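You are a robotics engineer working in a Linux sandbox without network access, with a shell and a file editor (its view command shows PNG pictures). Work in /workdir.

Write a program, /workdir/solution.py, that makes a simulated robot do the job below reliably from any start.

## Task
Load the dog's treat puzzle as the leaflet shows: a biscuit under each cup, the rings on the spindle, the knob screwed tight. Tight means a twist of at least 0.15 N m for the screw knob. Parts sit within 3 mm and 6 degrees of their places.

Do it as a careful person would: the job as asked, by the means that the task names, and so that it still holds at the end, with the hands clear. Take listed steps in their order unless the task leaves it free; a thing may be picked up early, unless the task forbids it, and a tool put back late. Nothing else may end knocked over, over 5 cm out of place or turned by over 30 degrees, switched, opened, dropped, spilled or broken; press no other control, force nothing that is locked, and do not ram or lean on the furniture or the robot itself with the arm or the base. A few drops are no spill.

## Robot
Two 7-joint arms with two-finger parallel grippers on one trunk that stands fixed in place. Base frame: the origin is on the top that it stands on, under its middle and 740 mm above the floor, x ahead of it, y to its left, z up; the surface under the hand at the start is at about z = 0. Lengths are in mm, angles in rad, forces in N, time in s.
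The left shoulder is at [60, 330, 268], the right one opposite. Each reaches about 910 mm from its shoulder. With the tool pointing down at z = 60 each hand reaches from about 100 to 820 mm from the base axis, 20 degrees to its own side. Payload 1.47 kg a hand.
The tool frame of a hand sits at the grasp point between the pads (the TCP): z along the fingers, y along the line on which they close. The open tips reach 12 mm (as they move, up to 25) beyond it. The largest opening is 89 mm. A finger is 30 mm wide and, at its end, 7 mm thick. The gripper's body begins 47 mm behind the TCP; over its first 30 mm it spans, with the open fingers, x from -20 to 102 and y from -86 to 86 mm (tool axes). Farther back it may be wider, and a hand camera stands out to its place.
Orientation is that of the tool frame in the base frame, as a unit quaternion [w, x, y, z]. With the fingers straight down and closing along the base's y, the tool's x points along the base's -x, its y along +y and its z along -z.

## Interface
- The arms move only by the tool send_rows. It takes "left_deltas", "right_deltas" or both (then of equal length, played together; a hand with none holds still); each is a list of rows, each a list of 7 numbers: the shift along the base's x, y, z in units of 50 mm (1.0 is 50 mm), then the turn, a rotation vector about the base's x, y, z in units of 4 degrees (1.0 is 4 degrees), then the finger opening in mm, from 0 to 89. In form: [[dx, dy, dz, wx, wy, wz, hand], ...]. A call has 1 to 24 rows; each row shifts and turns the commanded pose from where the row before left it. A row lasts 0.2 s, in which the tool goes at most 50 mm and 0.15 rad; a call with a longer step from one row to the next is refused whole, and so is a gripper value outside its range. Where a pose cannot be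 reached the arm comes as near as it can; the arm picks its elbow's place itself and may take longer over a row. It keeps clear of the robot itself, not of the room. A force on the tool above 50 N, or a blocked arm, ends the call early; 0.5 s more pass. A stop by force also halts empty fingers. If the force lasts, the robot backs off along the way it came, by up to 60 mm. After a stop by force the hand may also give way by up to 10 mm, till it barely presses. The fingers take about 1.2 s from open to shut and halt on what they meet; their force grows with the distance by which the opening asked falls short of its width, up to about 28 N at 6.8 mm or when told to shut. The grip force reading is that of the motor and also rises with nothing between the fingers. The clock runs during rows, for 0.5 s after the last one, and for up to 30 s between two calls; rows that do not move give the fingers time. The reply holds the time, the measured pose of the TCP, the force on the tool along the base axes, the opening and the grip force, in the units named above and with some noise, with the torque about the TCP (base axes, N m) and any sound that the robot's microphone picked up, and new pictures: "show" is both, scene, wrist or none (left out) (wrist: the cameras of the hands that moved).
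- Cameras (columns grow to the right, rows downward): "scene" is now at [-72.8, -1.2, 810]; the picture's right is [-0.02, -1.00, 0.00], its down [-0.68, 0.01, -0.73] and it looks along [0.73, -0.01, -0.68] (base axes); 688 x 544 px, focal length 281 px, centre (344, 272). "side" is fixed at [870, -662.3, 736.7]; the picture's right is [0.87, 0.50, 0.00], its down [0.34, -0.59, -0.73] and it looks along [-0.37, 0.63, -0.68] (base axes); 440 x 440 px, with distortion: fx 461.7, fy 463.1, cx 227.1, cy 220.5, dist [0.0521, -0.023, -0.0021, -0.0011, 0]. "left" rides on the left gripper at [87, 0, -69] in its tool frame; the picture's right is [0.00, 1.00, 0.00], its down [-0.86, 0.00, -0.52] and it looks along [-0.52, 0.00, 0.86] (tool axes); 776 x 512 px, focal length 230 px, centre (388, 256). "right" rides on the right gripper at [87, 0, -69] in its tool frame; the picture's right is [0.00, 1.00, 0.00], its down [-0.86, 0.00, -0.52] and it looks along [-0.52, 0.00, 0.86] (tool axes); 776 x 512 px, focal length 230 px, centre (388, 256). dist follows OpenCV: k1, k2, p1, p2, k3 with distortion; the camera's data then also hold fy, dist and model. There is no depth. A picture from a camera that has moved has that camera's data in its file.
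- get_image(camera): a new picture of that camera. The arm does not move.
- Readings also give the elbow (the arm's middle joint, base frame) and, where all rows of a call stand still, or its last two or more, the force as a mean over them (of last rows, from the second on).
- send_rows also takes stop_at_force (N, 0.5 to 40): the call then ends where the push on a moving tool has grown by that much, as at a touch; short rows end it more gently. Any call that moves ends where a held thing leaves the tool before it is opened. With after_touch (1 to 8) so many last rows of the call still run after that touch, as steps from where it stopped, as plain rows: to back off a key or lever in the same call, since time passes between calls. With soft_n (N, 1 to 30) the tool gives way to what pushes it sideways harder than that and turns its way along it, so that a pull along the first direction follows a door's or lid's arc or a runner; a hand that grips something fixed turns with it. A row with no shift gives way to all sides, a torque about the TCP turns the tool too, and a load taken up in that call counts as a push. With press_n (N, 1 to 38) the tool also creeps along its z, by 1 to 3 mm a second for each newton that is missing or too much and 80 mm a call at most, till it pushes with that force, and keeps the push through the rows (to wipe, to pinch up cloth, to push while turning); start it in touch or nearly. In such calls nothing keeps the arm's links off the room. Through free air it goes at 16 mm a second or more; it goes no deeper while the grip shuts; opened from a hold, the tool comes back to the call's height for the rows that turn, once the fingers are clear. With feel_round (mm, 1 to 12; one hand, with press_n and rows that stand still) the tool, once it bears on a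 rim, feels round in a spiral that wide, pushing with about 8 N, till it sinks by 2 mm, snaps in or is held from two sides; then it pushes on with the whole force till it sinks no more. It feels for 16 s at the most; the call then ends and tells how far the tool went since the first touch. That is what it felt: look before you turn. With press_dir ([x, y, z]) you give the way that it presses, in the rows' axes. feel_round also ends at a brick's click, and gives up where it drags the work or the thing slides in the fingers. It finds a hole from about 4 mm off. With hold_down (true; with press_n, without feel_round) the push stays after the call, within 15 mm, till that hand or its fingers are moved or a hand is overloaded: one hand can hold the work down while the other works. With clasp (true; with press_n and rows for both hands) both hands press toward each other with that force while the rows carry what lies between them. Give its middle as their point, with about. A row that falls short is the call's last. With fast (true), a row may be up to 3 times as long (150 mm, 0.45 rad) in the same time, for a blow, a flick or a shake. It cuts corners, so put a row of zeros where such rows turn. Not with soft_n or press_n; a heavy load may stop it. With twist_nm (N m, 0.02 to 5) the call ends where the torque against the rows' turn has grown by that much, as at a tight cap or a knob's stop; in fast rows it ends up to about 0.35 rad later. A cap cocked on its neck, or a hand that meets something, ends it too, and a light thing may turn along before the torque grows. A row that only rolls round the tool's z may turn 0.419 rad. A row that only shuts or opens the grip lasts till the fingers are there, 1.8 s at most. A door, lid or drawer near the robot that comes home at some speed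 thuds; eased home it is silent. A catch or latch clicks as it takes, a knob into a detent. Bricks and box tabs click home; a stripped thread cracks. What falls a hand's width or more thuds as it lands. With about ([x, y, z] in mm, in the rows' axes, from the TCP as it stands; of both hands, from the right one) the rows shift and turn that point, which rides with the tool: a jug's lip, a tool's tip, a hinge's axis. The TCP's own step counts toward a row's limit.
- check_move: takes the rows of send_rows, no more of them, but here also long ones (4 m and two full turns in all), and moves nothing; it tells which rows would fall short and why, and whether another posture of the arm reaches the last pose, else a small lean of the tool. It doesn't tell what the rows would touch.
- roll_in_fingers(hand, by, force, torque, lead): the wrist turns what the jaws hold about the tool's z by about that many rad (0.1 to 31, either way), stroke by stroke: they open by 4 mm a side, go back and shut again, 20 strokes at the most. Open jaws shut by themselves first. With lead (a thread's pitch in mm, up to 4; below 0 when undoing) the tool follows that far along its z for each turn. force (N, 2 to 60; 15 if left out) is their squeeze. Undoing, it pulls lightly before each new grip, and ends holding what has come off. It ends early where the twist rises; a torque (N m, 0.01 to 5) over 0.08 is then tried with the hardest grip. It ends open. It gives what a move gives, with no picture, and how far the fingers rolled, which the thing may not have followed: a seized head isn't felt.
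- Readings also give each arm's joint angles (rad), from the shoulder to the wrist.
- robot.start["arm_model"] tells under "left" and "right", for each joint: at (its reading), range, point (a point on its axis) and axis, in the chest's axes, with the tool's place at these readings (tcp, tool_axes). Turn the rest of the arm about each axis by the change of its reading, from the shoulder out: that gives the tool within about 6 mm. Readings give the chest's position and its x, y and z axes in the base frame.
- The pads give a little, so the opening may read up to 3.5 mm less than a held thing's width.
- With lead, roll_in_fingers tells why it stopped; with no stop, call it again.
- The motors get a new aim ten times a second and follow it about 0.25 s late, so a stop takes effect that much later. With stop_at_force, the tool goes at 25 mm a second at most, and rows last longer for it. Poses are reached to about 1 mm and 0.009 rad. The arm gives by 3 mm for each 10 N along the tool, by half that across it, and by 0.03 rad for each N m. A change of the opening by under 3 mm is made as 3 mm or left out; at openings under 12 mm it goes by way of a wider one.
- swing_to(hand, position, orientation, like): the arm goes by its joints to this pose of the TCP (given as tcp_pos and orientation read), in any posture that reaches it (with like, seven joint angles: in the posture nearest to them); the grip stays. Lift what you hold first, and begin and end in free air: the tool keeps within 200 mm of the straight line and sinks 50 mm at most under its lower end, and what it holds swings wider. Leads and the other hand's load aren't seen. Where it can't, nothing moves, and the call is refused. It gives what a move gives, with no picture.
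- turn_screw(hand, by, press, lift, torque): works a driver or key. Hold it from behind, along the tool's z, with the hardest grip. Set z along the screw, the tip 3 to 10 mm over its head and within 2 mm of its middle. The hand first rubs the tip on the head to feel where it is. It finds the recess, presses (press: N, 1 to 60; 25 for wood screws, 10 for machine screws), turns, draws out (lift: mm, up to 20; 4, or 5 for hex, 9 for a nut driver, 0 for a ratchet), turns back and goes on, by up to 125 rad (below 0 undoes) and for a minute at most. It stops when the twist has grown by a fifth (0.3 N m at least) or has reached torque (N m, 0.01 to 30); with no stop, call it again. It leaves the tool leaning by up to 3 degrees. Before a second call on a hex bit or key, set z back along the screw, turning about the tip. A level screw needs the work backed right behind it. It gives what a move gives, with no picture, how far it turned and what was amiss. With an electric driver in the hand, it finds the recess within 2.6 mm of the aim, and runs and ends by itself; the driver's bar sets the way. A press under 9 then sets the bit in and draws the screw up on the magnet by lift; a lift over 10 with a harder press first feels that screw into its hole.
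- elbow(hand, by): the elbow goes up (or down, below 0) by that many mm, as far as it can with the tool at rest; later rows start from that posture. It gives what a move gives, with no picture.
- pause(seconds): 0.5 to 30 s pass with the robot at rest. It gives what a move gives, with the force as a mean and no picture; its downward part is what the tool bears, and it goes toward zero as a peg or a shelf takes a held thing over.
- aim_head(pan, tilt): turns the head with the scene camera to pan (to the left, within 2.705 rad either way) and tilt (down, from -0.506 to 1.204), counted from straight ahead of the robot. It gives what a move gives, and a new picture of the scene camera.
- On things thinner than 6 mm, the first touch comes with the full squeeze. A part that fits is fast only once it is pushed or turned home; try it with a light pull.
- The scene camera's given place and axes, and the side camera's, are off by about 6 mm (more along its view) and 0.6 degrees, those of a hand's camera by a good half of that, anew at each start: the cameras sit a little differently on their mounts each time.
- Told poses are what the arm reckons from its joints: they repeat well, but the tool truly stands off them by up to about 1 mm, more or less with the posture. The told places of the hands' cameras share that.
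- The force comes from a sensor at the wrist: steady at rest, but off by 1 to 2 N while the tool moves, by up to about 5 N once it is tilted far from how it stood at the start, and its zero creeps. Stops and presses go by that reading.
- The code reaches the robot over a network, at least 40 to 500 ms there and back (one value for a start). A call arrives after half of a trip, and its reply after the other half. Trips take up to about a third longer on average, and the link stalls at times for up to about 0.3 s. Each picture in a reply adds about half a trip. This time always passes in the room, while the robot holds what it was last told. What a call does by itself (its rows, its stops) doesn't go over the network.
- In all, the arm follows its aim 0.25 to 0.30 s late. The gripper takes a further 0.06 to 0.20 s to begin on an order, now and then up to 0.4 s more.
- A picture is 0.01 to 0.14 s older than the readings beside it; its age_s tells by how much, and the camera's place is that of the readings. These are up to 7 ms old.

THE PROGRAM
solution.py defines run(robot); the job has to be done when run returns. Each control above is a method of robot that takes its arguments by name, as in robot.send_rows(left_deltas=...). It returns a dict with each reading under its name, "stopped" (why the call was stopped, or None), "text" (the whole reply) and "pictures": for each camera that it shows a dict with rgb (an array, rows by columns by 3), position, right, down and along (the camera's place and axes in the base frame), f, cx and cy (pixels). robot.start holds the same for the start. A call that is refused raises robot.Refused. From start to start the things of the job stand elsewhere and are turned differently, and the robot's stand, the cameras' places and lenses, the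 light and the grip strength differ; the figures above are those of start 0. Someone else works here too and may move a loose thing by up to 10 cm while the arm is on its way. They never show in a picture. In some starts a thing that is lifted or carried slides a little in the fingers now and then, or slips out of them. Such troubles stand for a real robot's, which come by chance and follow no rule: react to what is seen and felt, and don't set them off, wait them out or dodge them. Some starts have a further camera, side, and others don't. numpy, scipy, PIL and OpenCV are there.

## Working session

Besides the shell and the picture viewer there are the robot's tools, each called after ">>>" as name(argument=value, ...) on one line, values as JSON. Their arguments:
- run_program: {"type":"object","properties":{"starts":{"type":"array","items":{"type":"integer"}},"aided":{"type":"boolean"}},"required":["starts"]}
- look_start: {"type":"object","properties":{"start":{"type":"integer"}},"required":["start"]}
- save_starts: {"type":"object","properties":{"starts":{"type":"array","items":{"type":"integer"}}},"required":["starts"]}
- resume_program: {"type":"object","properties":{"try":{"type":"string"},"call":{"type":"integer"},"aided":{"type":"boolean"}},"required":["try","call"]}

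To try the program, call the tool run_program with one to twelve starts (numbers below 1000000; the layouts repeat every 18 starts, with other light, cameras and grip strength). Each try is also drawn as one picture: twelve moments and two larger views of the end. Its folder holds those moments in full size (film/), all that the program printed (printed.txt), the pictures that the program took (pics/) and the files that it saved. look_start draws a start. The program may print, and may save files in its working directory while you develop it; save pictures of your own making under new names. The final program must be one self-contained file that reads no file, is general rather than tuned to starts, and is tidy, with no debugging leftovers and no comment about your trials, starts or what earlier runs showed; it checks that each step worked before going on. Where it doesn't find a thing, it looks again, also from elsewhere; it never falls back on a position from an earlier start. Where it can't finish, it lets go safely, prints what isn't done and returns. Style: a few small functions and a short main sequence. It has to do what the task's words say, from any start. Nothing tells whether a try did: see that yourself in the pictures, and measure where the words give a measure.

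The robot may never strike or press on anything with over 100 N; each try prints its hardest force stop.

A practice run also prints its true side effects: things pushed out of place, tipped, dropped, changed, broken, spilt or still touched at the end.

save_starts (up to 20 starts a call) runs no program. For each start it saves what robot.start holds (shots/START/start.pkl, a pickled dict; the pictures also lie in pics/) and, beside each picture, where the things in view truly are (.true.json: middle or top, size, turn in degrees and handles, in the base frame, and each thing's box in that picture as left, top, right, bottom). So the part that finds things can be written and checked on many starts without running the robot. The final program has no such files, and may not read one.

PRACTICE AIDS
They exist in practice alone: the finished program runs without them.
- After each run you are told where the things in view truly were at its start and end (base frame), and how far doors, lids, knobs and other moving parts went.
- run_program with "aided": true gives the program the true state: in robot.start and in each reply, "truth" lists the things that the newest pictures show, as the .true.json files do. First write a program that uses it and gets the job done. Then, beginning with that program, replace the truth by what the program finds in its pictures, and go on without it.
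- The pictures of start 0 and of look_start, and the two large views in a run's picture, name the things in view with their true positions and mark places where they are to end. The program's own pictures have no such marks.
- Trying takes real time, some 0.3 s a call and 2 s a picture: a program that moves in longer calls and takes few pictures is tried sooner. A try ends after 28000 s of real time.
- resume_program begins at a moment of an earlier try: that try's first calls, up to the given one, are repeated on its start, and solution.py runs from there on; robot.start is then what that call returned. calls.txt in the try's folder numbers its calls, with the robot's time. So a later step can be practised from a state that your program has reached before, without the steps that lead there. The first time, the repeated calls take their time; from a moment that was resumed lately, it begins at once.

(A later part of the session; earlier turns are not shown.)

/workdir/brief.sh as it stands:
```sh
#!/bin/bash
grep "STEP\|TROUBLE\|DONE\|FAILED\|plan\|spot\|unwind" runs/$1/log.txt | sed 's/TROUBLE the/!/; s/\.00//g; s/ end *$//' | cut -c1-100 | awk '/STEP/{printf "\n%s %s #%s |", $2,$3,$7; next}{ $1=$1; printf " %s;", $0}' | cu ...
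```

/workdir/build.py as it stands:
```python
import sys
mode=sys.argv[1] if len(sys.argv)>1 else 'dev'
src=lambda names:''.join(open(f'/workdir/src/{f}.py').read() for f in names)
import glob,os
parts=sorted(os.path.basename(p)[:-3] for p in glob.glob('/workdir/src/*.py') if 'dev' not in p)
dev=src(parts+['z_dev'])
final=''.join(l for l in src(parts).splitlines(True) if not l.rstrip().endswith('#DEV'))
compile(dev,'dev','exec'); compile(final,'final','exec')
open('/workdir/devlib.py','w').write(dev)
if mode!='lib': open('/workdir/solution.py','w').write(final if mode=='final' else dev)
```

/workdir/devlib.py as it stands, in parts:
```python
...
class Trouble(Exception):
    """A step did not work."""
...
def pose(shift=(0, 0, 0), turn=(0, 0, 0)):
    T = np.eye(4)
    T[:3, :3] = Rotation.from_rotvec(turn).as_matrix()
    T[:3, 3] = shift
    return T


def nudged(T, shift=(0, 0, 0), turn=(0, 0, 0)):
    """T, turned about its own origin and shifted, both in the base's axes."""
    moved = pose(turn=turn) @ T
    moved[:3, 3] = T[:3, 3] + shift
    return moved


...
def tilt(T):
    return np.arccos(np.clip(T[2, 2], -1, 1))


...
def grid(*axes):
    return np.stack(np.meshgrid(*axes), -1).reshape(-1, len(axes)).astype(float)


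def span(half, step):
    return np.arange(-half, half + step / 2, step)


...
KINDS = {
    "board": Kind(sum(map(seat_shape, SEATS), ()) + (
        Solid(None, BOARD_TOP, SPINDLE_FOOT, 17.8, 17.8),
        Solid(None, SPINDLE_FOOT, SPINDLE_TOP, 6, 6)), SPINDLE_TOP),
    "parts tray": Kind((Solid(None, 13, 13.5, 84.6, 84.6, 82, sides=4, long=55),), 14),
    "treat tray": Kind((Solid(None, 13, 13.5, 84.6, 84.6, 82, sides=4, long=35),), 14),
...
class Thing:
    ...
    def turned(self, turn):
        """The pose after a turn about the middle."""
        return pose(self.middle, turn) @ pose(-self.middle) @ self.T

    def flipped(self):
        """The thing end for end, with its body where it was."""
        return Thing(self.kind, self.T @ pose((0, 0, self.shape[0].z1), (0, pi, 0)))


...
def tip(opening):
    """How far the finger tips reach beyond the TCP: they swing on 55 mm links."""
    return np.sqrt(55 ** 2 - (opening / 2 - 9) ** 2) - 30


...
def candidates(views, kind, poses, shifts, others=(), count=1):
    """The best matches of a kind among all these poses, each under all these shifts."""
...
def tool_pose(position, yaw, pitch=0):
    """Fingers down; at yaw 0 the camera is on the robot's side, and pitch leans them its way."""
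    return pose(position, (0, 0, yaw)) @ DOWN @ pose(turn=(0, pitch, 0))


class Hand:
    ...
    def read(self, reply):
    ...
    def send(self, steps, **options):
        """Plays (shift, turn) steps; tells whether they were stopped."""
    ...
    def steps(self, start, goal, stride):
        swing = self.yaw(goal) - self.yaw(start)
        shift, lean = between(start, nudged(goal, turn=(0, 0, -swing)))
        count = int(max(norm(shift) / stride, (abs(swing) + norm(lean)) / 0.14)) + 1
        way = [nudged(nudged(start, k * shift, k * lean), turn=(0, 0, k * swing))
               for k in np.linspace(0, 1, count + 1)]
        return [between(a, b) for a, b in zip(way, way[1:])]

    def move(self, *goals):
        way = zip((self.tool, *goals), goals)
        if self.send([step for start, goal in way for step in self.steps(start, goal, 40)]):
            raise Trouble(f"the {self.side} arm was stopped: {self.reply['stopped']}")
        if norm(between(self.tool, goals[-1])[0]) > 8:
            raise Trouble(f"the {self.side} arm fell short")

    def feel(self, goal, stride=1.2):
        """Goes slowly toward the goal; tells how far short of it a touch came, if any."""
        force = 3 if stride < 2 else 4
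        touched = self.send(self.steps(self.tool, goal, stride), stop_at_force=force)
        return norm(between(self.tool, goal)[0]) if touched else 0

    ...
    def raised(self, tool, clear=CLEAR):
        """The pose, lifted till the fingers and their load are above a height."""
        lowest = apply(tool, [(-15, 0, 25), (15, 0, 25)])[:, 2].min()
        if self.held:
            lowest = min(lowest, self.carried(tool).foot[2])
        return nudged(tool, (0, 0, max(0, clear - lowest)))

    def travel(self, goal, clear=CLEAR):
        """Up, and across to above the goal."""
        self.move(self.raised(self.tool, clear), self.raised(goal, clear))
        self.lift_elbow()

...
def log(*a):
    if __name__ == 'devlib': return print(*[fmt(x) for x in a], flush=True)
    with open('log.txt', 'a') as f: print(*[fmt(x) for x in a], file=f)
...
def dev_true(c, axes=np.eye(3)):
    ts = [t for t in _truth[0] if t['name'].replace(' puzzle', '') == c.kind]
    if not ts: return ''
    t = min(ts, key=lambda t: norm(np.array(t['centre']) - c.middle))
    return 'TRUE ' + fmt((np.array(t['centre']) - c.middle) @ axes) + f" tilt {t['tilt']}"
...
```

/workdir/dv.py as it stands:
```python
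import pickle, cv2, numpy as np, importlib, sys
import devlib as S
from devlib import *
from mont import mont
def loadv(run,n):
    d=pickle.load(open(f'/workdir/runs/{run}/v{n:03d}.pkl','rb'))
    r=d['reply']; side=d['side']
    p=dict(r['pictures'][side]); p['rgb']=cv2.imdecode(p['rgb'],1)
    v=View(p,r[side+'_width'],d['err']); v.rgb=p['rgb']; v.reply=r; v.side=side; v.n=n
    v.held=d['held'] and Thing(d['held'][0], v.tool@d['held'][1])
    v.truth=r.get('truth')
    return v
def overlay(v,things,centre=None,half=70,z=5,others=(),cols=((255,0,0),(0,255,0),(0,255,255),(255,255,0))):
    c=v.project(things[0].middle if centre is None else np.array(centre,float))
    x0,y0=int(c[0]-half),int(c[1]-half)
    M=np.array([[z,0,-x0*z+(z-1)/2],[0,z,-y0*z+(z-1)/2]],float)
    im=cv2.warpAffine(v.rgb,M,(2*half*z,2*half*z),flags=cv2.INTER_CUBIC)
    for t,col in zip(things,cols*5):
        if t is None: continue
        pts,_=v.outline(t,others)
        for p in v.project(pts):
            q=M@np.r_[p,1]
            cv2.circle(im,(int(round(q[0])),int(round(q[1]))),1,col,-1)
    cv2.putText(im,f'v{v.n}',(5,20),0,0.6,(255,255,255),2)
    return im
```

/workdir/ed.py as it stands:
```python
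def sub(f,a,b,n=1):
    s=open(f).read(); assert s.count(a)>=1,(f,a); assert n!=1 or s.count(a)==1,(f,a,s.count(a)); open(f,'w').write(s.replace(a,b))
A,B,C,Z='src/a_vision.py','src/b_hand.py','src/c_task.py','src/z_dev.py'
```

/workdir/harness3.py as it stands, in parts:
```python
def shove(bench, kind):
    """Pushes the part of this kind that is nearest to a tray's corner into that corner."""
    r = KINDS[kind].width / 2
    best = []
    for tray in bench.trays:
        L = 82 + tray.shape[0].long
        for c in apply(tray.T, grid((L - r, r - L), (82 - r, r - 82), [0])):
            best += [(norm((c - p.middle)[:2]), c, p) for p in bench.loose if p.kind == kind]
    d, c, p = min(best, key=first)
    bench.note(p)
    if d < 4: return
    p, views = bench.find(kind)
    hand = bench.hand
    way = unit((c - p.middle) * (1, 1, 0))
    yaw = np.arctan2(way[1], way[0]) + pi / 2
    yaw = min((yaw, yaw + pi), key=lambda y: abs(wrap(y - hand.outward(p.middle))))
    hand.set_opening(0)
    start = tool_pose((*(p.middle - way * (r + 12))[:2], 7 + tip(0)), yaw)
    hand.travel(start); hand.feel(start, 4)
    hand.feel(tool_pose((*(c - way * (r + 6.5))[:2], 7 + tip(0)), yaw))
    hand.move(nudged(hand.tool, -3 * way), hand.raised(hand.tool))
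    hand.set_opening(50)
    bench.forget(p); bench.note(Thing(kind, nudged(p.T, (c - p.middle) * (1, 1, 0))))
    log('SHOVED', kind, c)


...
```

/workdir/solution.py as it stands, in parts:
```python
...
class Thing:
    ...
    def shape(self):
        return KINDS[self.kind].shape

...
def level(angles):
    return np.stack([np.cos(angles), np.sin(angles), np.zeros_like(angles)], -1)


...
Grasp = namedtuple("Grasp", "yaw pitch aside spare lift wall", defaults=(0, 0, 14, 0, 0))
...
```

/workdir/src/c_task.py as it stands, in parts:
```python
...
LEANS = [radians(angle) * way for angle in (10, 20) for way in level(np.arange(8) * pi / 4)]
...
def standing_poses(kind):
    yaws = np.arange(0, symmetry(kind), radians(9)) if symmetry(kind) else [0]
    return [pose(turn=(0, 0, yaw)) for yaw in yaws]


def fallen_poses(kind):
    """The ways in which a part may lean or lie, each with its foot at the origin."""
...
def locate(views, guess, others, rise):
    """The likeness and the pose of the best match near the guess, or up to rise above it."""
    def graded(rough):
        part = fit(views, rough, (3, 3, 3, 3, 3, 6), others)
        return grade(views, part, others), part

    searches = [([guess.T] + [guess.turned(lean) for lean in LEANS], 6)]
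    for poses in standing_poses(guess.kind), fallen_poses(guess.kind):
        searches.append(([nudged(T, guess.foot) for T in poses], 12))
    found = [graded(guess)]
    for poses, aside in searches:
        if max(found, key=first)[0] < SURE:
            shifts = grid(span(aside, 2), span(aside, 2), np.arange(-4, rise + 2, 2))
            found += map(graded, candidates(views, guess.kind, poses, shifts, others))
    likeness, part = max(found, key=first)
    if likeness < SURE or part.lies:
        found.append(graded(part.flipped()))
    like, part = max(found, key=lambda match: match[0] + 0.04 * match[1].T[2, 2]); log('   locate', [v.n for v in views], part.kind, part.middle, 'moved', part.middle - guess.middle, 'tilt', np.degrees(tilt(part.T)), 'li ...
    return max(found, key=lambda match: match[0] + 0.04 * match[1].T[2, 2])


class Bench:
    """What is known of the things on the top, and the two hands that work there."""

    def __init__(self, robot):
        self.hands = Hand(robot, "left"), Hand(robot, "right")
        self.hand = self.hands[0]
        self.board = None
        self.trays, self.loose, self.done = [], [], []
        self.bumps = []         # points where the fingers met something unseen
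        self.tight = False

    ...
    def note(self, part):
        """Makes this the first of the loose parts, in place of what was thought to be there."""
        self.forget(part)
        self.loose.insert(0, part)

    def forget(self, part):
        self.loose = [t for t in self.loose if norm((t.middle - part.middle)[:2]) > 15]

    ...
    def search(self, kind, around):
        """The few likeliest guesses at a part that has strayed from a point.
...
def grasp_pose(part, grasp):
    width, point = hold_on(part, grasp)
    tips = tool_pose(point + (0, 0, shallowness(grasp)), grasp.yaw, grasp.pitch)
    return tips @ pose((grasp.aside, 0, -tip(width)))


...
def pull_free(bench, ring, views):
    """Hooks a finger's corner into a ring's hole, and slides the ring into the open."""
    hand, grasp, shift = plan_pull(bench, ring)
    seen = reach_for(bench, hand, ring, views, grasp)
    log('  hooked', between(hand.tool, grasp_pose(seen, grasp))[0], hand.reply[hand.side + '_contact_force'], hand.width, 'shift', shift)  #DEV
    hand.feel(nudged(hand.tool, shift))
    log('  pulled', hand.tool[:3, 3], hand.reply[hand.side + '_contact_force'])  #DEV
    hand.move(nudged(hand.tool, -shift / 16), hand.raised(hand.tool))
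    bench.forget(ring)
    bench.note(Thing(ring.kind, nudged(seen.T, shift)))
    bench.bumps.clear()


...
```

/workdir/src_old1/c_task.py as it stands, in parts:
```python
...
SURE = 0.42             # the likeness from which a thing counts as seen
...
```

```bash
cd /workdir && python3 - <<'E'
from ed import *
sub(C,'''    hand.feel(nudged(hand.tool, shift))
''','''    hand.send(hand.steps(hand.tool, nudged(hand.tool, shift), 2), stop_at_force=7)
''')
sub(C,'''    hand.move(nudged(hand.tool, -shift / 16), hand.raised(hand.tool))
    bench.forget(ring)
    bench.note(Thing(ring.kind, nudged(seen.T, shift)))
''','''    bench.forget(ring)
    bench.note(Thing(ring.kind, hand.tool @ inv(grasp_pose(seen, grasp)) @ seen.T))
    hand.move(nudged(hand.tool, -shift / 16), hand.raised(hand.tool))
''')
old=open(C).read()
a=old.index("    searches = [([guess.T]"); b=old.index("\n\nclass Bench")
new='''    def search(poses, aside):
        shifts = grid(span(aside, 2), span(aside, 2), np.arange(-4, rise + 2, 2))
        found.extend(map(graded, candidates(views, guess.kind, poses, shifts, others)))

    def best():
        return max(found, key=lambda match: match[0] + 0.04 * match[1].T[2, 2])

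    found = [graded(guess)]
    if best()[0] < SURE:
        search([guess.T] + [guess.turned(lean) for lean in LEANS], 6)
    if best()[0] < SURE or tilt(best()[1].T) > radians(6):
        search([nudged(T, guess.foot) for T in standing_poses(guess.kind)], 12)
    if best()[0] < SURE:
        search([nudged(T, guess.foot) for T in fallen_poses(guess.kind)], 12)
    if best()[0] < SURE or best()[1].lies:
        found.append(graded(best()[1].flipped()))
    likeness, part = best()
    if KINDS[part.kind].treat and tilt(part.T) > radians(120):
        part = part.flipped()
    log('   locate', [v.n for v in views], part.kind, part.middle, 'moved', part.middle - guess.middle, 'tilt', np.degrees(tilt(part.T)), 'like', likeness, dev_true(part))  #DEV
    return likeness, part
'''
open(C,'w').write(old[:a]+new+old[b:])
sub('harness3.py',"    hand.feel(tool_pose((*(c - way * (r + 6.5))[:2], 7 + tip(0)), yaw))","    hand.send(hand.steps(hand.tool, tool_pose((*(c - way * (r + 6))[:2], 7 + tip(0)), yaw), 3), stop_at_force=9)")
sub('harness3.py',"    d, c, p = min(best, key=first)","    if not best: return\n    d, c, p = min(best, key=first)")
sub('harness3.py',"(r + 12))[:2], 7 + tip(0)), yaw)\n    hand.travel(start); hand.feel(start, 4)","(r + 14))[:2], 7 + tip(0)), yaw)\n    hand.travel(start)\n    if hand.feel(start, 4) > 2: raise Trouble('no shove')")
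E
sed -n 38,75p src/c_task.py; python3 build.py lib; cat > t14.py <<'E'
from dv import *
def run(r,ns,kind,guessT):
    vs=[loadv(r,n) for n in ns]
    board=Thing('board',pose((487,-106,0),(0,0,radians(83))))
    locate(vs,Thing(kind,guessT),[board],10)
run('033_start29',(20,21),'ring biscuit',pose((499.15,-496.8,4.25)))
run('033_start29',(33,34),'ring biscuit',pose((518.3,-363.7,18.7)))
run('033_start29',(33,34),'ring biscuit',pose((518.3,-363.7,18.7),(0,0.5,0)))
E
python3 t14.py; grep -B12 -A3 "locate (v33 v34)" runs/033_start29/log.txt | cut -c1-180
```

```text
    face_down = pose(turn=(0, 0, -KINDS[kind].shape[0].phase))
    poses = [pose(turn=(0, 0, yaw)) @ pose(turn=(0, lean, 0)) @ face_down
             for yaw, lean in radians(grid(np.arange(0, 360, 15), leans))]
    return [nudged(T, -Thing(kind, T).foot) for T in poses]


def locate(views, guess, others, rise):
    """The likeness and the pose of the best match near the guess, or up to rise above it."""
    def graded(rough):
        part = fit(views, rough, (3, 3, 3, 3, 3, 6), others)
        return grade(views, part, others), part

    def search(poses, aside):
        shifts = grid(span(aside, 2), span(aside, 2), np.arange(-4, rise + 2, 2))
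        found.extend(map(graded, candidates(views, guess.kind, poses, shifts, others)))

    def best():
        return max(found, key=lambda match: match[0] + 0.04 * match[1].T[2, 2])

    found = [graded(guess)]
    if best()[0] < SURE:
        search([guess.T] + [guess.turned(lean) for lean in LEANS], 6)
    if best()[0] < SURE or tilt(best()[1].T) > radians(6):
        search([nudged(T, guess.foot) for T in standing_poses(guess.kind)], 12)
    if best()[0] < SURE:
        search([nudged(T, guess.foot) for T in fallen_poses(guess.kind)], 12)
    if best()[0] < SURE or best()[1].lies:
        found.append(graded(best()[1].flipped()))
    likeness, part = best()
    if KINDS[part.kind].treat and tilt(part.T) > radians(120):
        part = part.flipped()
    log('   locate', [v.n for v in views], part.kind, part.middle, 'moved', part.middle - guess.middle, 'tilt', np.degrees(tilt(part.T)), 'like', likeness, dev_true(part))  #DEV
    return likeness, part


class Bench:
    """What is known of the things on the top, and the two hands that work there."""

   locate (20 21) ring biscuit [484.90 -514.18 11.24] moved [-14.25 -17.38 0.99] tilt 0.50 like 0.77 
   locate (33 34) ring biscuit [503.55 -374.66 9.98] moved [-14.75 -10.96 -14.72] tilt 0.31 like 0.83 
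   locate (33 34) ring biscuit [503.54 -374.66 9.95] moved [-17.63 -10.96 -14.01] tilt 0.32 like 0.83 
  spot 11.66 [624.00 -224.06 38.36] -140.00
TROUBLE the ring biscuit has slipped out [624.41 -222.91 158.91]
   TRUTH ring biscuit (485.00 -512.00 10.00) 80.00 0
   TRUTH ring biscuit (504.00 -375.00 10.00) 95.00 0
   board v23 [486.28 -105.03 -0.06] [-0.07 0.06 0.03] like 0.79
   locate (v23 v24) ring biscuit [484.26 -106.00 29.34] moved [-2.06 -1.01 -3.10] tilt 5.51 like 0.00 TRUE [19.74 -269.00 -19.34] tilt 0
   locate (v23 v24 v25 v26) ring biscuit [484.28 -106.03 29.15] moved [-2.03 -1.03 -3.29] tilt 7.12 like 0.00 TRUE [19.72 -268.97 -19.15] tilt 0
STEP ring biscuit (0 0 26.50) 2 t 220.40 j1 (0.11 0.73)
   locate (v27 v28) ring biscuit [606.36 -238.79 5.73] moved [0.95 0.13 -0.27] tilt 0.04 like 0.00 TRUE [-102.36 -136.21 4.27] tilt 0
   locate (v27 v28 v29 v30) ring biscuit [606.88 -238.56 5.78] moved [1.47 0.36 -0.22] tilt 0.20 like 0.00 TRUE [-102.88 -136.44 4.22] tilt 0
   cand v31 ring biscuit [518.34 -363.67 24.70] 90.00 0.48 TRUE [-14.34 -11.33 -14.70] tilt 0
   cand v32 ring biscuit [526.65 -363.16 25.66] 60.00 0.36 TRUE [-22.65 -11.84 -15.66] tilt 0
   locate (v33 v34) ring biscuit [502.92 -375.00 8.76] moved [-15.42 -11.33 -15.94] tilt 29.46 like 0.64 TRUE [1.08 0.00 1.24] tilt 0
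   tray v33 treat tray [537.90 -412.90 0.00] 0.50 0.95
  plan 0.07 right [174.46 0.00] (0.00 14.00 0.00 0) gap 26.86 end 29.46
  pre v35 [499.98 -374.67 3.45] [-0.00 0.05 -0.08] like 0.45 TRUE [1.07 -0.30 1.32] tilt 0
```

```bash
cd /workdir && python3 build.py && cat harness3.py >> solution.py && python3 -c "import solution"
```

```text
(no output)
```

>>> run_program(starts=[207,29,12,5], aided=true)

```text
start 207: the program ran to its end; ended at 682 s after 291 calls; force stops 0; side effects: none; picture: runs/034_start207/film.png
truly, at the start (base frame, mm): puzzle board middle [473.0, -93.0, 46.0], turned 171.0 degrees; marrow biscuit middle [532.0, -428.0, 14.0], turned 93.0 degrees; red puzzle cup middle [426.0, 89.0, 24.0], turned 172.0 degrees; marrow biscuit middle [529.0, -378.0, 14.0], turned 93.0 degrees; yellow puzzle cup middle [467.0, 241.0, 28.0], turned 114.0 degrees; marrow biscuit middle [526.0, -329.0, 14.0], turned 93.0 degrees; green puzzle cup middle [462.0, 306.0, 28.0], turned 79.0 degrees; marrow biscuit middle [523.0, -279.0, 14.0], turned 93.0 degrees; blue puzzle cup middle [455.0, 369.0, 28.0], turned 119.0 degrees; ring biscuit middle [458.0, -398.0, 10.0], turned 93.0 degrees; chew ring middle [456.0, 163.0, 10.0], turned 8.0 degrees; ring biscuit middle [453.0, -318.0, 10.0], turned 93.0 degrees; chew ring middle [541.0, 273.0, 10.0], turned 94.0 degrees; screw knob middle [535.0, 359.0, 18.0], turned 94.0 degrees; parts tray middle [504.0, 277.0, 7.0], turned 94.0 degrees; treat tray middle [487.0, -356.0, 7.0], turned 93.0 degrees
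truly, at the end (base frame, mm): puzzle board middle [474.0, -93.0, 46.0], turned 171.0 degrees; marrow biscuit middle [528.0, -429.0, 14.0], turned 93.0 degrees; red puzzle cup middle [426.0, 89.0, 24.0], turned 172.0 degrees; marrow biscuit middle [525.0, -379.0, 14.0], turned 93.0 degrees; yellow puzzle cup middle [486.0, 252.0, 28.0], turned 115.0 degrees; marrow biscuit middle [522.0, -329.0, 14.0], turned 93.0 degrees; green puzzle cup middle [480.0, 316.0, 28.0], turned 80.0 degrees; marrow biscuit middle [519.0, -280.0, 14.0], turned 93.0 degrees; blue puzzle cup middle [472.0, 380.0, 28.0], turned 120.0 degrees; ring biscuit middle [475.0, -92.0, 33.0], turned 67.0 degrees; chew ring middle [474.0, -93.0, 45.0], turned 27.0 degrees; ring biscuit middle [473.0, -93.0, 57.0], turned 178.0 degrees; chew ring middle [474.0, -93.0, 69.0], turned 95.0 degrees; screw knob middle [474.0, -93.0, 99.0], turned 37.0 degrees; treat tray middle [483.0, -357.0, 7.0], turned 93.0 degrees; parts tray middle [524.0, 285.0, 7.0], turned 95.0 degrees

start 29: the program ran to its end; ended at 699 s after 285 calls; force stops 0; side effects: none; picture: runs/034_start29/film.png
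truly, at the start (base frame, mm): puzzle board middle [488.0, -106.0, 46.0], turned 83.0 degrees; marrow biscuit middle [585.0, -482.0, 14.0], turned 94.0 degrees; red puzzle cup middle [501.0, 127.0, 28.0], turned 91.0 degrees; marrow biscuit middle [582.0, -432.0, 14.0], turned 94.0 degrees; yellow puzzle cup middle [499.0, 192.0, 28.0], turned 111.0 degrees; marrow biscuit middle [578.0, -382.0, 14.0], turned 94.0 degrees; green puzzle cup middle [498.0, 257.0, 28.0], turned 76.0 degrees; marrow biscuit middle [575.0, -332.0, 14.0], turned 94.0 degrees; blue puzzle cup middle [494.0, 321.0, 28.0], turned 116.0 degrees; ring biscuit middle [511.0, -452.0, 10.0], turned 94.0 degrees; chew ring middle [592.0, 130.0, 10.0], turned 15.0 degrees; ring biscuit middle [505.0, -372.0, 10.0], turned 94.0 degrees; chew ring middle [574.0, 221.0, 10.0], turned 91.0 degrees; screw knob middle [572.0, 307.0, 18.0], turned 91.0 degrees; leaflet middle [269.0, -126.0, 133.0], turned 89.0 degrees; parts tray middle [538.0, 226.0, 7.0], turned 91.0 degrees
truly, at the end (base frame, mm): puzzle board middle [487.0, -106.0, 46.0], turned 83.0 degrees; marrow biscuit middle [579.0, -481.0, 14.0], turned 94.0 degrees; red puzzle cup middle [504.0, 128.0, 28.0], turned 91.0 degrees; marrow biscuit middle [576.0, -431.0, 14.0], turned 93.0 degrees; yellow puzzle cup middle [502.0, 193.0, 28.0], turned 111.0 degrees; marrow biscuit middle [573.0, -381.0, 14.0], turned 93.0 degrees; green puzzle cup middle [501.0, 258.0, 28.0], turned 76.0 degrees; marrow biscuit middle [570.0, -331.0, 14.0], turned 93.0 degrees; blue puzzle cup middle [498.0, 322.0, 28.0], turned 116.0 degrees; ring biscuit middle [487.0, -106.0, 33.0], turned 60.0 degrees; chew ring middle [487.0, -107.0, 45.0], turned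 20.0 degrees; ring biscuit middle [487.0, -106.0, 57.0], turned 177.0 degrees; chew ring middle [488.0, -107.0, 69.0], turned 51.0 degrees; screw knob middle [487.0, -106.0, 99.0], turned 91.0 degrees; treat tray middle [534.0, -409.0, 7.0], turned 93.0 degrees; parts tray middle [543.0, 226.0, 7.0], turned 91.0 degrees

start 12: the program ran to its end; ended at 585 s after 258 calls; force stops 0; side effects: none; picture: runs/034_start12/film.png
truly, at the start (base frame, mm): puzzle board middle [543.0, -84.0, 46.0], turned 21.0 degrees; marrow biscuit middle [593.0, -481.0, 14.0], turned 79.0 degrees; red puzzle cup middle [511.0, 125.0, 28.0], turned 91.0 degrees; marrow biscuit middle [603.0, -432.0, 14.0], turned 79.0 degrees; yellow puzzle cup middle [510.0, 190.0, 28.0], turned 111.0 degrees; marrow biscuit middle [612.0, -383.0, 14.0], turned 79.0 degrees; green puzzle cup middle [510.0, 255.0, 28.0], turned 76.0 degrees; marrow biscuit middle [622.0, -334.0, 14.0], turned 79.0 degrees; blue puzzle cup middle [507.0, 319.0, 28.0], turned 116.0 degrees; ring biscuit middle [529.0, -433.0, 10.0], turned 79.0 degrees; chew ring middle [587.0, 136.0, 10.0], turned 91.0 degrees; ring biscuit middle [544.0, -355.0, 10.0], turned 79.0 degrees; chew ring middle [586.0, 218.0, 10.0], turned 91.0 degrees; screw knob middle [585.0, 304.0, 18.0], turned 91.0 degrees; leaflet middle [253.0, -143.0, 133.0], turned 91.0 degrees; parts tray middle [550.0, 223.0, 7.0], turned 91.0 degrees
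truly, at the end (base frame, mm): puzzle board middle [543.0, -84.0, 46.0], turned 21.0 degrees; marrow biscuit middle [590.0, -484.0, 14.0], turned 79.0 degrees; red puzzle cup middle [518.0, 123.0, 28.0], turned 90.0 degrees; marrow biscuit middle [600.0, -435.0, 14.0], turned 79.0 degrees; yellow puzzle cup middle [518.0, 188.0, 28.0], turned 110.0 degrees; marrow biscuit middle [609.0, -385.0, 14.0], turned 79.0 degrees; green puzzle cup middle [517.0, 253.0, 28.0], turned 76.0 degrees; marrow biscuit middle [619.0, -336.0, 14.0], turned 79.0 degrees; blue puzzle cup middle [515.0, 317.0, 28.0], turned 116.0 degrees; ring biscuit middle [543.0, -84.0, 33.0], turned 63.0 degrees; chew ring middle [543.0, -85.0, 45.0], turned 94.0 degrees; ring biscuit middle [544.0, -83.0, 57.0], turned 119.0 degrees; chew ring middle [543.0, -84.0, 69.0], turned 53.0 degrees; screw knob middle [543.0, -84.0, 99.0], turned 60.0 degrees; treat tray middle [565.0, -403.0, 7.0], turned 79.0 degrees; parts tray middle [559.0, 219.0, 7.0], turned 90.0 degrees

start 5: the program ran to its end; ended at 572 s after 254 calls; force stops 0; side effects: none; picture: runs/034_start5/film.png
truly, at the start (base frame, mm): puzzle board middle [494.0, -46.0, 46.0], turned -158.0 degrees; marrow biscuit middle [589.0, -398.0, 14.0], turned 91.0 degrees; red puzzle cup middle [477.0, 176.0, 28.0], turned 85.0 degrees; marrow biscuit middle [588.0, -348.0, 14.0], turned 91.0 degrees; yellow puzzle cup middle [482.0, 241.0, 28.0], turned 105.0 degrees; marrow biscuit middle [587.0, -298.0, 14.0], turned 91.0 degrees; green puzzle cup middle [488.0, 306.0, 28.0], turned 70.0 degrees; marrow biscuit middle [587.0, -248.0, 14.0], turned 91.0 degrees; blue puzzle cup middle [491.0, 370.0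, 28.0], turned 110.0 degrees; ring biscuit middle [516.0, -364.0, 10.0], turned 91.0 degrees; chew ring middle [554.0, 180.0, 10.0], turned 85.0 degrees; ring biscuit middle [515.0, -284.0, 10.0], turned 91.0 degrees; chew ring middle [560.0, 262.0, 10.0], turned 85.0 degrees; screw knob middle [567.0, 348.0, 18.0], turned 85.0 degrees; leaflet middle [205.0, -23.0, 133.0], turned 92.0 degrees; treat tray middle [548.0, -324.0, 7.0], turned 91.0 degrees
truly, at the end (base frame, mm): puzzle board middle [494.0, -46.0, 46.0], turned -158.0 degrees; marrow biscuit middle [584.0, -399.0, 14.0], turned 91.0 degrees; red puzzle cup middle [484.0, 174.0, 28.0], turned 85.0 degrees; marrow biscuit middle [583.0, -349.0, 14.0], turned 91.0 degrees; yellow puzzle cup middle [489.0, 239.0, 28.0], turned 105.0 degrees; marrow biscuit middle [583.0, -299.0, 14.0], turned 91.0 degrees; green puzzle cup middle [495.0, 303.0, 28.0], turned 70.0 degrees; marrow biscuit middle [582.0, -249.0, 14.0], turned 91.0 degrees; blue puzzle cup middle [498.0, 367.0, 28.0], turned 110.0 degrees; ring biscuit middle [495.0, -45.0, 57.0], turned 64.0 degrees; chew ring middle [494.0, -46.0, 45.0], turned 89.0 degrees; ring biscuit middle [495.0, -46.0, 33.0], turned -172.0 degrees; chew ring middle [494.0, -46.0, 69.0], turned 40.0 degrees; screw knob middle [494.0, -46.0, 99.0], turned 40.0 degrees; treat tray middle [542.0, -324.0, 7.0], turned 91.0 degrees; parts tray middle [533.0, 266.0, 7.0], turned 85.0 degrees
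```

```bash
cd /workdir && for s in 207 29 12 5; do echo == $s; grep "TROUBLE\|plan\|SHOVED\|TRUTH" runs/034_start$s/log.txt | sed 's/\.00//g' | cut -c1-110; grep -A1 "hooked" runs/034_start$s/log.txt | grep -c " stop"; done; grep -A12 "STEP screw" runs/034_start207/log.txt | cut -c1-160
```

```text
== 207
SHOVED ring biscuit [431.41 -455.06 0]
  plan 15.26 right [130 28] (15 14 4 0) gap -0.32 end 
  plan -84.48 right [140 28] (12.30 10.20 6.50 -1) gap 10.78 end 
  plan 2.36 right [220 0] (10 14 0 0) gap 6.12 end 
  plan 8.67 left [230 0] (15 7 0 0) gap 1.61 end 
  plan -99.25 left [130 28] (12.30 6.20 6.50 -1) gap 13.12 end 
  plan 3.31 left [120 0] (5 7 0 0) gap 4.51 end 
SHOVED ring biscuit [418.45 -269.50 0]
  plan 13.78 right [235 28] (15 14 4 0) gap 0.13 end 
  plan -86.15 right [230 28] (12.30 10.20 6.50 1) gap 10.92 end 
  plan 1.99 right [140 0] (10 14 0 0) gap 6.88 end 
SHOVED chew ring [572.14 169.85 0]
  plan 12.92 left [140 0] (-15 7 0 0) gap -0.16 end 
  plan -94.85 left [230 28] (12.30 6.20 6.50 -1) gap 13.36 end 
  plan 1.81 left [135 0] (-10 14 0 0) gap 7 end 
SHOVED screw knob [560.57 401.75 0]
  plan 5.74 left [190 0] (0 14 9 0) gap 2.24 end 
0
== 29
SHOVED ring biscuit [485.15 -508.02 0]
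  plan 14.60 right [135 28] (15 14 4 0) gap -0.15 end 
  plan -86.14 right [140 28] (12.30 10.20 6.50 -1) gap 11.25 end 
  plan 2.27 right [225 0] (10 14 0 0) gap 6.57 end 
SHOVED chew ring [597.72 113.14 0]
  plan 6.64 left [135 0] (-15 14 0 0) gap 2.11 end 
  plan -104.41 left [230 28] (12.30 6.20 6.50 -1) gap 14.85 end 
  plan 1.41 left [130 0] (-5 14 0 0) gap 6.66 end 
SHOVED ring biscuit [469.65 -322.09 0]
  plan 13.14 right [235 28] (15 14 4 0) gap 0.37 end 
  plan -85.57 right [230 28] (12.30 10.20 6.50 1) gap 11.01 end 
  plan 1.98 right [140 0] (10 14 0 0) gap 6.70 end 
SHOVED chew ring [597.72 111.74 0]
  plan 0.09 left [175 0] (0 14 0 0) gap 22.97 end 
SHOVED screw knob [600.36 339.73 0]
  plan 6.56 left [135 20] (15 14 9 0) gap 3.88 end 
0
== 12
SHOVED ring biscuit [490.50 -481.90 0]
  plan 15.64 right [215 0] (15 14 0 0) gap -0.95 end 
  plan -84.88 right [300 28] (12.30 10.20 6.50 1) gap 10.51 end 
  plan 2.58 right [220 0] (10 7 0 0) gap 7.58 end 
SHOVED chew ring [609.95 112.62 0]
  plan 5.37 left [135 0] (-15 7 0 0) gap 3.63 end 
SHOVED ring biscuit [523.42 -297.99 0]
  plan 11.38 right [125 0] (15 7 0 0) gap 0.41 end 
  plan -90.40 right [210 28] (12.30 10.20 6.50 1) gap 12.38 end 
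  plan 1.91 right [170 0] (0 7 0 0) gap 6.56 end 
SHOVED chew ring [613.45 109.82 0]
  plan 0.10 left [175 0] (0 14 0 0) gap 19.86 end 
SHOVED screw knob [619.86 334.45 0]
  plan 5.66 left [180 0] (0 14 9 0) gap 2.29 end 
0
== 5
SHOVED ring biscuit [486.86 -229.24 0]
  plan 13.22 right [135 0] (15 7 0 0) gap -0.17 end 
  plan -85.70 right [230 28] (12.30 10.20 6.50 1) gap 11.03 end 
  plan 2.33 right [135 0] (10 14 0 0) gap 6.19 end 
SHOVED chew ring [574.30 153.34 0]
  plan 1.87 left [130 0] (-10 14 0 0) gap 6.88 end 
SHOVED ring biscuit [485.04 -416.33 0]
  plan 14.78 right [225 0] (15 7 0 0) gap -0.58 end 
  plan -83.86 right [140 28] (12.30 10.20 6.50 -1) gap 10.97 end 
  plan 2.39 right [220 0] (10 14 0 0) gap 5.90 end 
SHOVED chew ring [578.12 150.27 0]
  plan 0.08 left [175 0] (0 14 0 0) gap 25.22 end 
SHOVED screw knob [604.64 373.71 0]
  plan 5.05 left [190 0] (0 14 9 0) gap 2.71 end 
0
STEP screw knob (0 0 74.50) 0 t 635.20 j1 (0.34 0.07)
   locate (v83 v84) screw knob [563.46 406.96 17.69] moved [2.89 5.20 0.55] tilt 0.14 like 0.71 TRUE [-0.46 1.04 0.31] tilt 0
   tray v83 parts tray [511.70 284.40 0.00] 0.50 0.50
  plan 5.74 left [190.00 0.00] (0.00 14.00 9.00 0) gap 2.24 end 
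  pre v85 [563.46 406.88 3.86] [-0.02 -0.06 0.12] like 0.69 TRUE [-0.46 1.12 0.14] tilt 0
  grip 35.50 24.60 [0.22 -0.00 35.33] (-0.10 0.20 0.30)
   held v86 [-0.02 -0.06 -0.02] [-0.01 0.43 0.00] like 0.67 0.67 w 35.50 24.60 TRUE [-0.73 -0.71 0.09] tilt 1
   board v86 [473.84 -94.23 0.03] [0.00 -0.05 0.00] like 0.88
   off [-0.13 -0.21 -9.96] [-0.02 0.33 0.00]
   held v87 [-0.01 -0.09 -0.08] [-0.03 0.36 0.00] like 0.65 0.65 w 35.50 24.30 TRUE [-0.85 -0.87 -0.30] tilt 0
   board v87 [473.73 -94.34 0.00] [0.01 -0.05 0.01] like 0.89
   off [-0.41 -0.15 0.40] [0.03 -0.19 0.00]
   stop stopped in row 10 (left hand): the force on the tool changed by as much as was asked; the  [473.93 -94.36 120.33] (-0.60 0.60 0.60)
```

```bash
cd /workdir && python3 build.py && cp solution.py sol_034.py && python3 build.py final && awk 'length>100' solution.py; grep -n "DEV\|log(\|dev_\|open(\|pickle" solution.py; wc -l solution.py; python3 -m pyflakes solution.py 2>/dev/null; python3 -c "import solution" && diff sol_final1.py solution.py; cp solution.py sol_final2.py
```

```text
1444 solution.py
87,89c87,89
< # width: between the jaws; hold: the height of the finger tips on the part.
< # A treat is soft, and the same either way up.
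< Kind = namedtuple("Kind", "shape height width hold treat", defaults=(0, 0, False))
---
> # width: between the jaws; hold: the height of the finger tips on the part; leeway: how
> # much higher they may be. A treat is soft, and the same either way up.
> Kind = namedtuple("Kind", "shape height width hold treat leeway", defaults=(0, 0, False, 4))
118c118
<                         Solid("orange", 17.2, 23.9, 16, 15)), 28, 36, 3),
---
>                         Solid("orange", 17.2, 23.9, 16, 15)), 28, 36, 3, leeway=9),
506a507
> POSTURE = [-0.2, -0.3, 0, 2.3, 0, 1.1, -0.6]    # the joint angles of either arm, parked
519a521
>         self.home = tool_pose((430, 420 * self.sign, 230), self.sign * radians(160))
626a629,635
>     def swing_home(self):
>         """Parks the arm in its working posture: elbow up, and every joint far from its limits."""
>         x, y, z, w = Rotation.from_matrix(self.home[:3, :3]).as_quat().tolist()
>         with suppress(self.robot.Refused):
>             self.read(self.robot.swing_to(hand=self.side, position=self.home[:3, 3].tolist(),
>                                           orientation=[w, x, y, z], like=POSTURE))
> 
631,635c640
<             like = np.r_[self.joints[0] + self.joints[2], 0, 0, self.joints[3:]].tolist()
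<             with suppress(self.robot.Refused):
<                 self.read(self.robot.swing_to(
<                     hand=self.side, position=self.reply[f"{self.side}_tcp_pos"],
<                     orientation=self.reply[f"{self.side}_orientation"], like=like))
---
>             self.swing_home()
648,650c653,654
<         goal = tool_pose((430, 420 * self.sign, 230), self.sign * radians(160))
<         if norm(between(self.tool, goal)[0]) > 5:
<             self.travel(goal)
---
>         if norm(between(self.tool, self.home)[0]) > 5:
>             self.travel(self.home)
775,777c779,785
<     searches = [([guess.T] + [guess.turned(lean) for lean in LEANS], 6)]
<     for poses in standing_poses(guess.kind), fallen_poses(guess.kind):
<         searches.append(([nudged(T, guess.foot) for T in poses], 12))
---
>     def search(poses, aside):
>         shifts = grid(span(aside, 2), span(aside, 2), np.arange(-4, rise + 2, 2))
>         found.extend(map(graded, candidates(views, guess.kind, poses, shifts, others)))
> 
>     def best():
>         return max(found, key=lambda match: match[0] + 0.04 * match[1].T[2, 2])
> 
779,786c787,798
<     for poses, aside in searches:
<         if max(found, key=first)[0] < SURE:
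<             shifts = grid(span(aside, 2), span(aside, 2), np.arange(-4, rise + 2, 2))
<             found += map(graded, candidates(views, guess.kind, poses, shifts, others))
<     likeness, part = max(found, key=first)
<     if likeness < SURE or part.lies:
<         found.append(graded(part.flipped()))
<     return max(found, key=lambda match: match[0] + 0.04 * match[1].T[2, 2])
---
>     if best()[0] < SURE:
>         search([guess.T] + [guess.turned(lean) for lean in LEANS], 6)
>     if best()[0] < SURE or tilt(best()[1].T) > radians(6):
>         search([nudged(T, guess.foot) for T in standing_poses(guess.kind)], 12)
>     if best()[0] < SURE:
>         search([nudged(T, guess.foot) for T in fallen_poses(guess.kind)], 12)
>     if best()[0] < SURE or best()[1].lies:
>         found.append(graded(best()[1].flipped()))
>     likeness, part = best()
>     if KINDS[part.kind].treat and tilt(part.T) > radians(120):
>         part = part.flipped()
>     return likeness, part
974,975c986,988
< # opens; lift: how much higher than usual it grips.
< Grasp = namedtuple("Grasp", "yaw pitch aside spare lift", defaults=(0, 0, 14, 0))
---
> # opens; lift: how much higher than usual it grips; wall: 1 or -1 to straddle a
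> # ring's wall on that side, with one finger in its hole.
> Grasp = namedtuple("Grasp", "yaw pitch aside spare lift wall", defaults=(0, 0, 14, 0, 0))
978c991
< def hold_on(part, yaw):
---
> def hold_on(part, grasp):
980c993,996
<     kind = KINDS[part.kind]
---
>     kind, body, across = KINDS[part.kind], part.shape[0], level(grasp.yaw + pi / 2)
>     point = apply(part.T, (0, 0, kind.hold))
>     if grasp.wall:
>         return body.r0 - body.bore, point + grasp.wall * across * (body.r0 + body.bore) / 2
982,983c998,999
<         return kind.width, apply(part.T, (0, 0, kind.hold))
<     across, point = level(yaw + pi / 2), apply(part.T, (0, 0, part.shape[0].z1 / 2))
---
>         return kind.width, point
>     point = apply(part.T, (0, 0, body.z1 / 2))
996c1012
<     width, point = hold_on(part, grasp.yaw)
---
>     width, point = hold_on(part, grasp)
1012c1028,1032
< def best_grasp(part, yaw, pitch, obstacles, lifts=(0,)):
---
> def room_for(part, grasp, obstacles):
>     return clearance(grasp_pose(part, grasp), hold_on(part, grasp)[0], grasp.spare, obstacles)
> 
> 
> def best_grasp(part, yaw, pitch, obstacles, lifts):
1014c1034
<     width, graded = hold_on(part, yaw)[0], []
---
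>     width, graded = hold_on(part, Grasp(yaw))[0], []
1017,1019c1037,1039
<         gap = clearance(grasp_pose(part, grasp), width, grasp.spare, obstacles)
<         graded.append((10 * np.exp(-gap / 3) + (grasp.aside / 12) ** 2 + (14 - grasp.spare) / 10
<                        + 3 * abs(pitch) + np.exp((shallowness(grasp) - 4) / 1.5), grasp))
---
>         cramped = 10 * np.exp(-room_for(part, grasp, obstacles) / 3) + (14 - grasp.spare) / 10
>         shallow = np.exp((shallowness(grasp) - KINDS[part.kind].leeway) / 1.5)
>         graded.append((cramped + shallow + (grasp.aside / 12) ** 2 + 3 * abs(pitch), grasp))
1047c1067
<             cost, grasp = best_grasp(part, yaw, pitch, obstacles)
---
>             cost, grasp = best_grasp(part, yaw, pitch, obstacles, (0, KINDS[part.kind].leeway))
1062c1082
<     hand.opening = hold_on(part, grasp.yaw)[0] + grasp.spare
---
>     hand.opening = hold_on(part, grasp)[0] + grasp.spare
1084c1104
<     hand.grip(hold_on(seen, grasp.yaw)[0], KINDS[part.kind].treat)
---
>     hand.grip(hold_on(seen, grasp)[0], KINDS[part.kind].treat)
1094a1115,1143
> # ---------------------------------------------------------------- rings that are hemmed in
> 
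> def plan_pull(bench, ring):
>     """The hand, the hooking grasp and the shift that give a ring the most room."""
>     obstacles, plans = bench.beside(ring), []
>     for yaw, wall in grid(radians(np.arange(0, 360, 10)), (1, -1)):
>         grasp = Grasp(yaw, radians(28), 12.3, 2 * ring.shape[0].bore - 7, 6.5, wall)
>         shift = 24 * wall * level(yaw + pi / 2)
>         way = [Thing(ring.kind, nudged(ring.T, share * shift)) for share in (0, 0.5, 1)]
>         rooms = [min(norm((obstacles - at.middle)[:, :2], axis=1).min(), 45) for at in way]
>         cramped = 30 * np.exp(-min(room_for(at, grasp, obstacles) for at in way) / 3)
>         plans += [(cramped - sum(rooms) + (hand is not bench.hand), hand, grasp, shift)
>                   for hand in bench.hands if all(hand.reaches(grasp_pose(at, grasp)) for at in way)]
>     if not plans:
>         raise Trouble(f"the {ring.kind} is out of reach")
>     return min(plans, key=first)[1:]
> 
> 
> def pull_free(bench, ring, views):
>     """Hooks a finger's corner into a ring's hole, and slides the ring into the open."""
>     hand, grasp, shift = plan_pull(bench, ring)
>     seen = reach_for(bench, hand, ring, views, grasp)
>     hand.send(hand.steps(hand.tool, nudged(hand.tool, shift), 2), stop_at_force=7)
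>     bench.forget(ring)
>     bench.note(Thing(ring.kind, hand.tool @ inv(grasp_pose(seen, grasp)) @ seen.T))
>     hand.move(nudged(hand.tool, -shift / 16), hand.raised(hand.tool))
>     bench.bumps.clear()
> 
> 
1229c1278
<     """Brings a part to its place, or at least onto its foot if it has fallen."""
---
>     """Brings a part to its place, or at least upright and into the open."""
1233a1283,1284
>     if step in RINGS and room_for(part, grasp, bench.beside(part)) < 3:
>         return pull_free(bench, part, views)
1284a1336,1337
>     for hand in reversed(bench.hands):
>         hand.swing_home()
1363c1416,1417
<     left = [f"placing a {step.kind}" for step in LEAFLET if step not in bench.done]
---
>     missing = Counter(step.kind for step in LEAFLET if step not in bench.done)
>     left = [f"placing {count} x {kind}" for kind, count in missing.items()]
```

```bash
cd /workdir && python3 - <<'E'
from ed import *
sub(C,'''        grasp = Grasp(yaw, radians(28), 12.3, 2 * ring.shape[0].bore - 7, 6.5, wall)
        shift = 24 * wall * level(yaw + pi / 2)
''','''        grasp = HOOK._replace(yaw=yaw, spare=2 * ring.shape[0].bore - 7, wall=wall)
        shift = PULL * wall * level(yaw + pi / 2)
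''')
sub(C,'''def plan_pull(bench, ring):''','''HOOK = Grasp(0, radians(28), aside=12.3, lift=6.5)      # a finger's corner dips into the hole
PULL = 24


def plan_pull(bench, ring):''')
E
python3 build.py final && awk 'length>100' solution.py; python3 -c "import solution" && cp solution.py sol_final2.py
```

```text
(no output)
```

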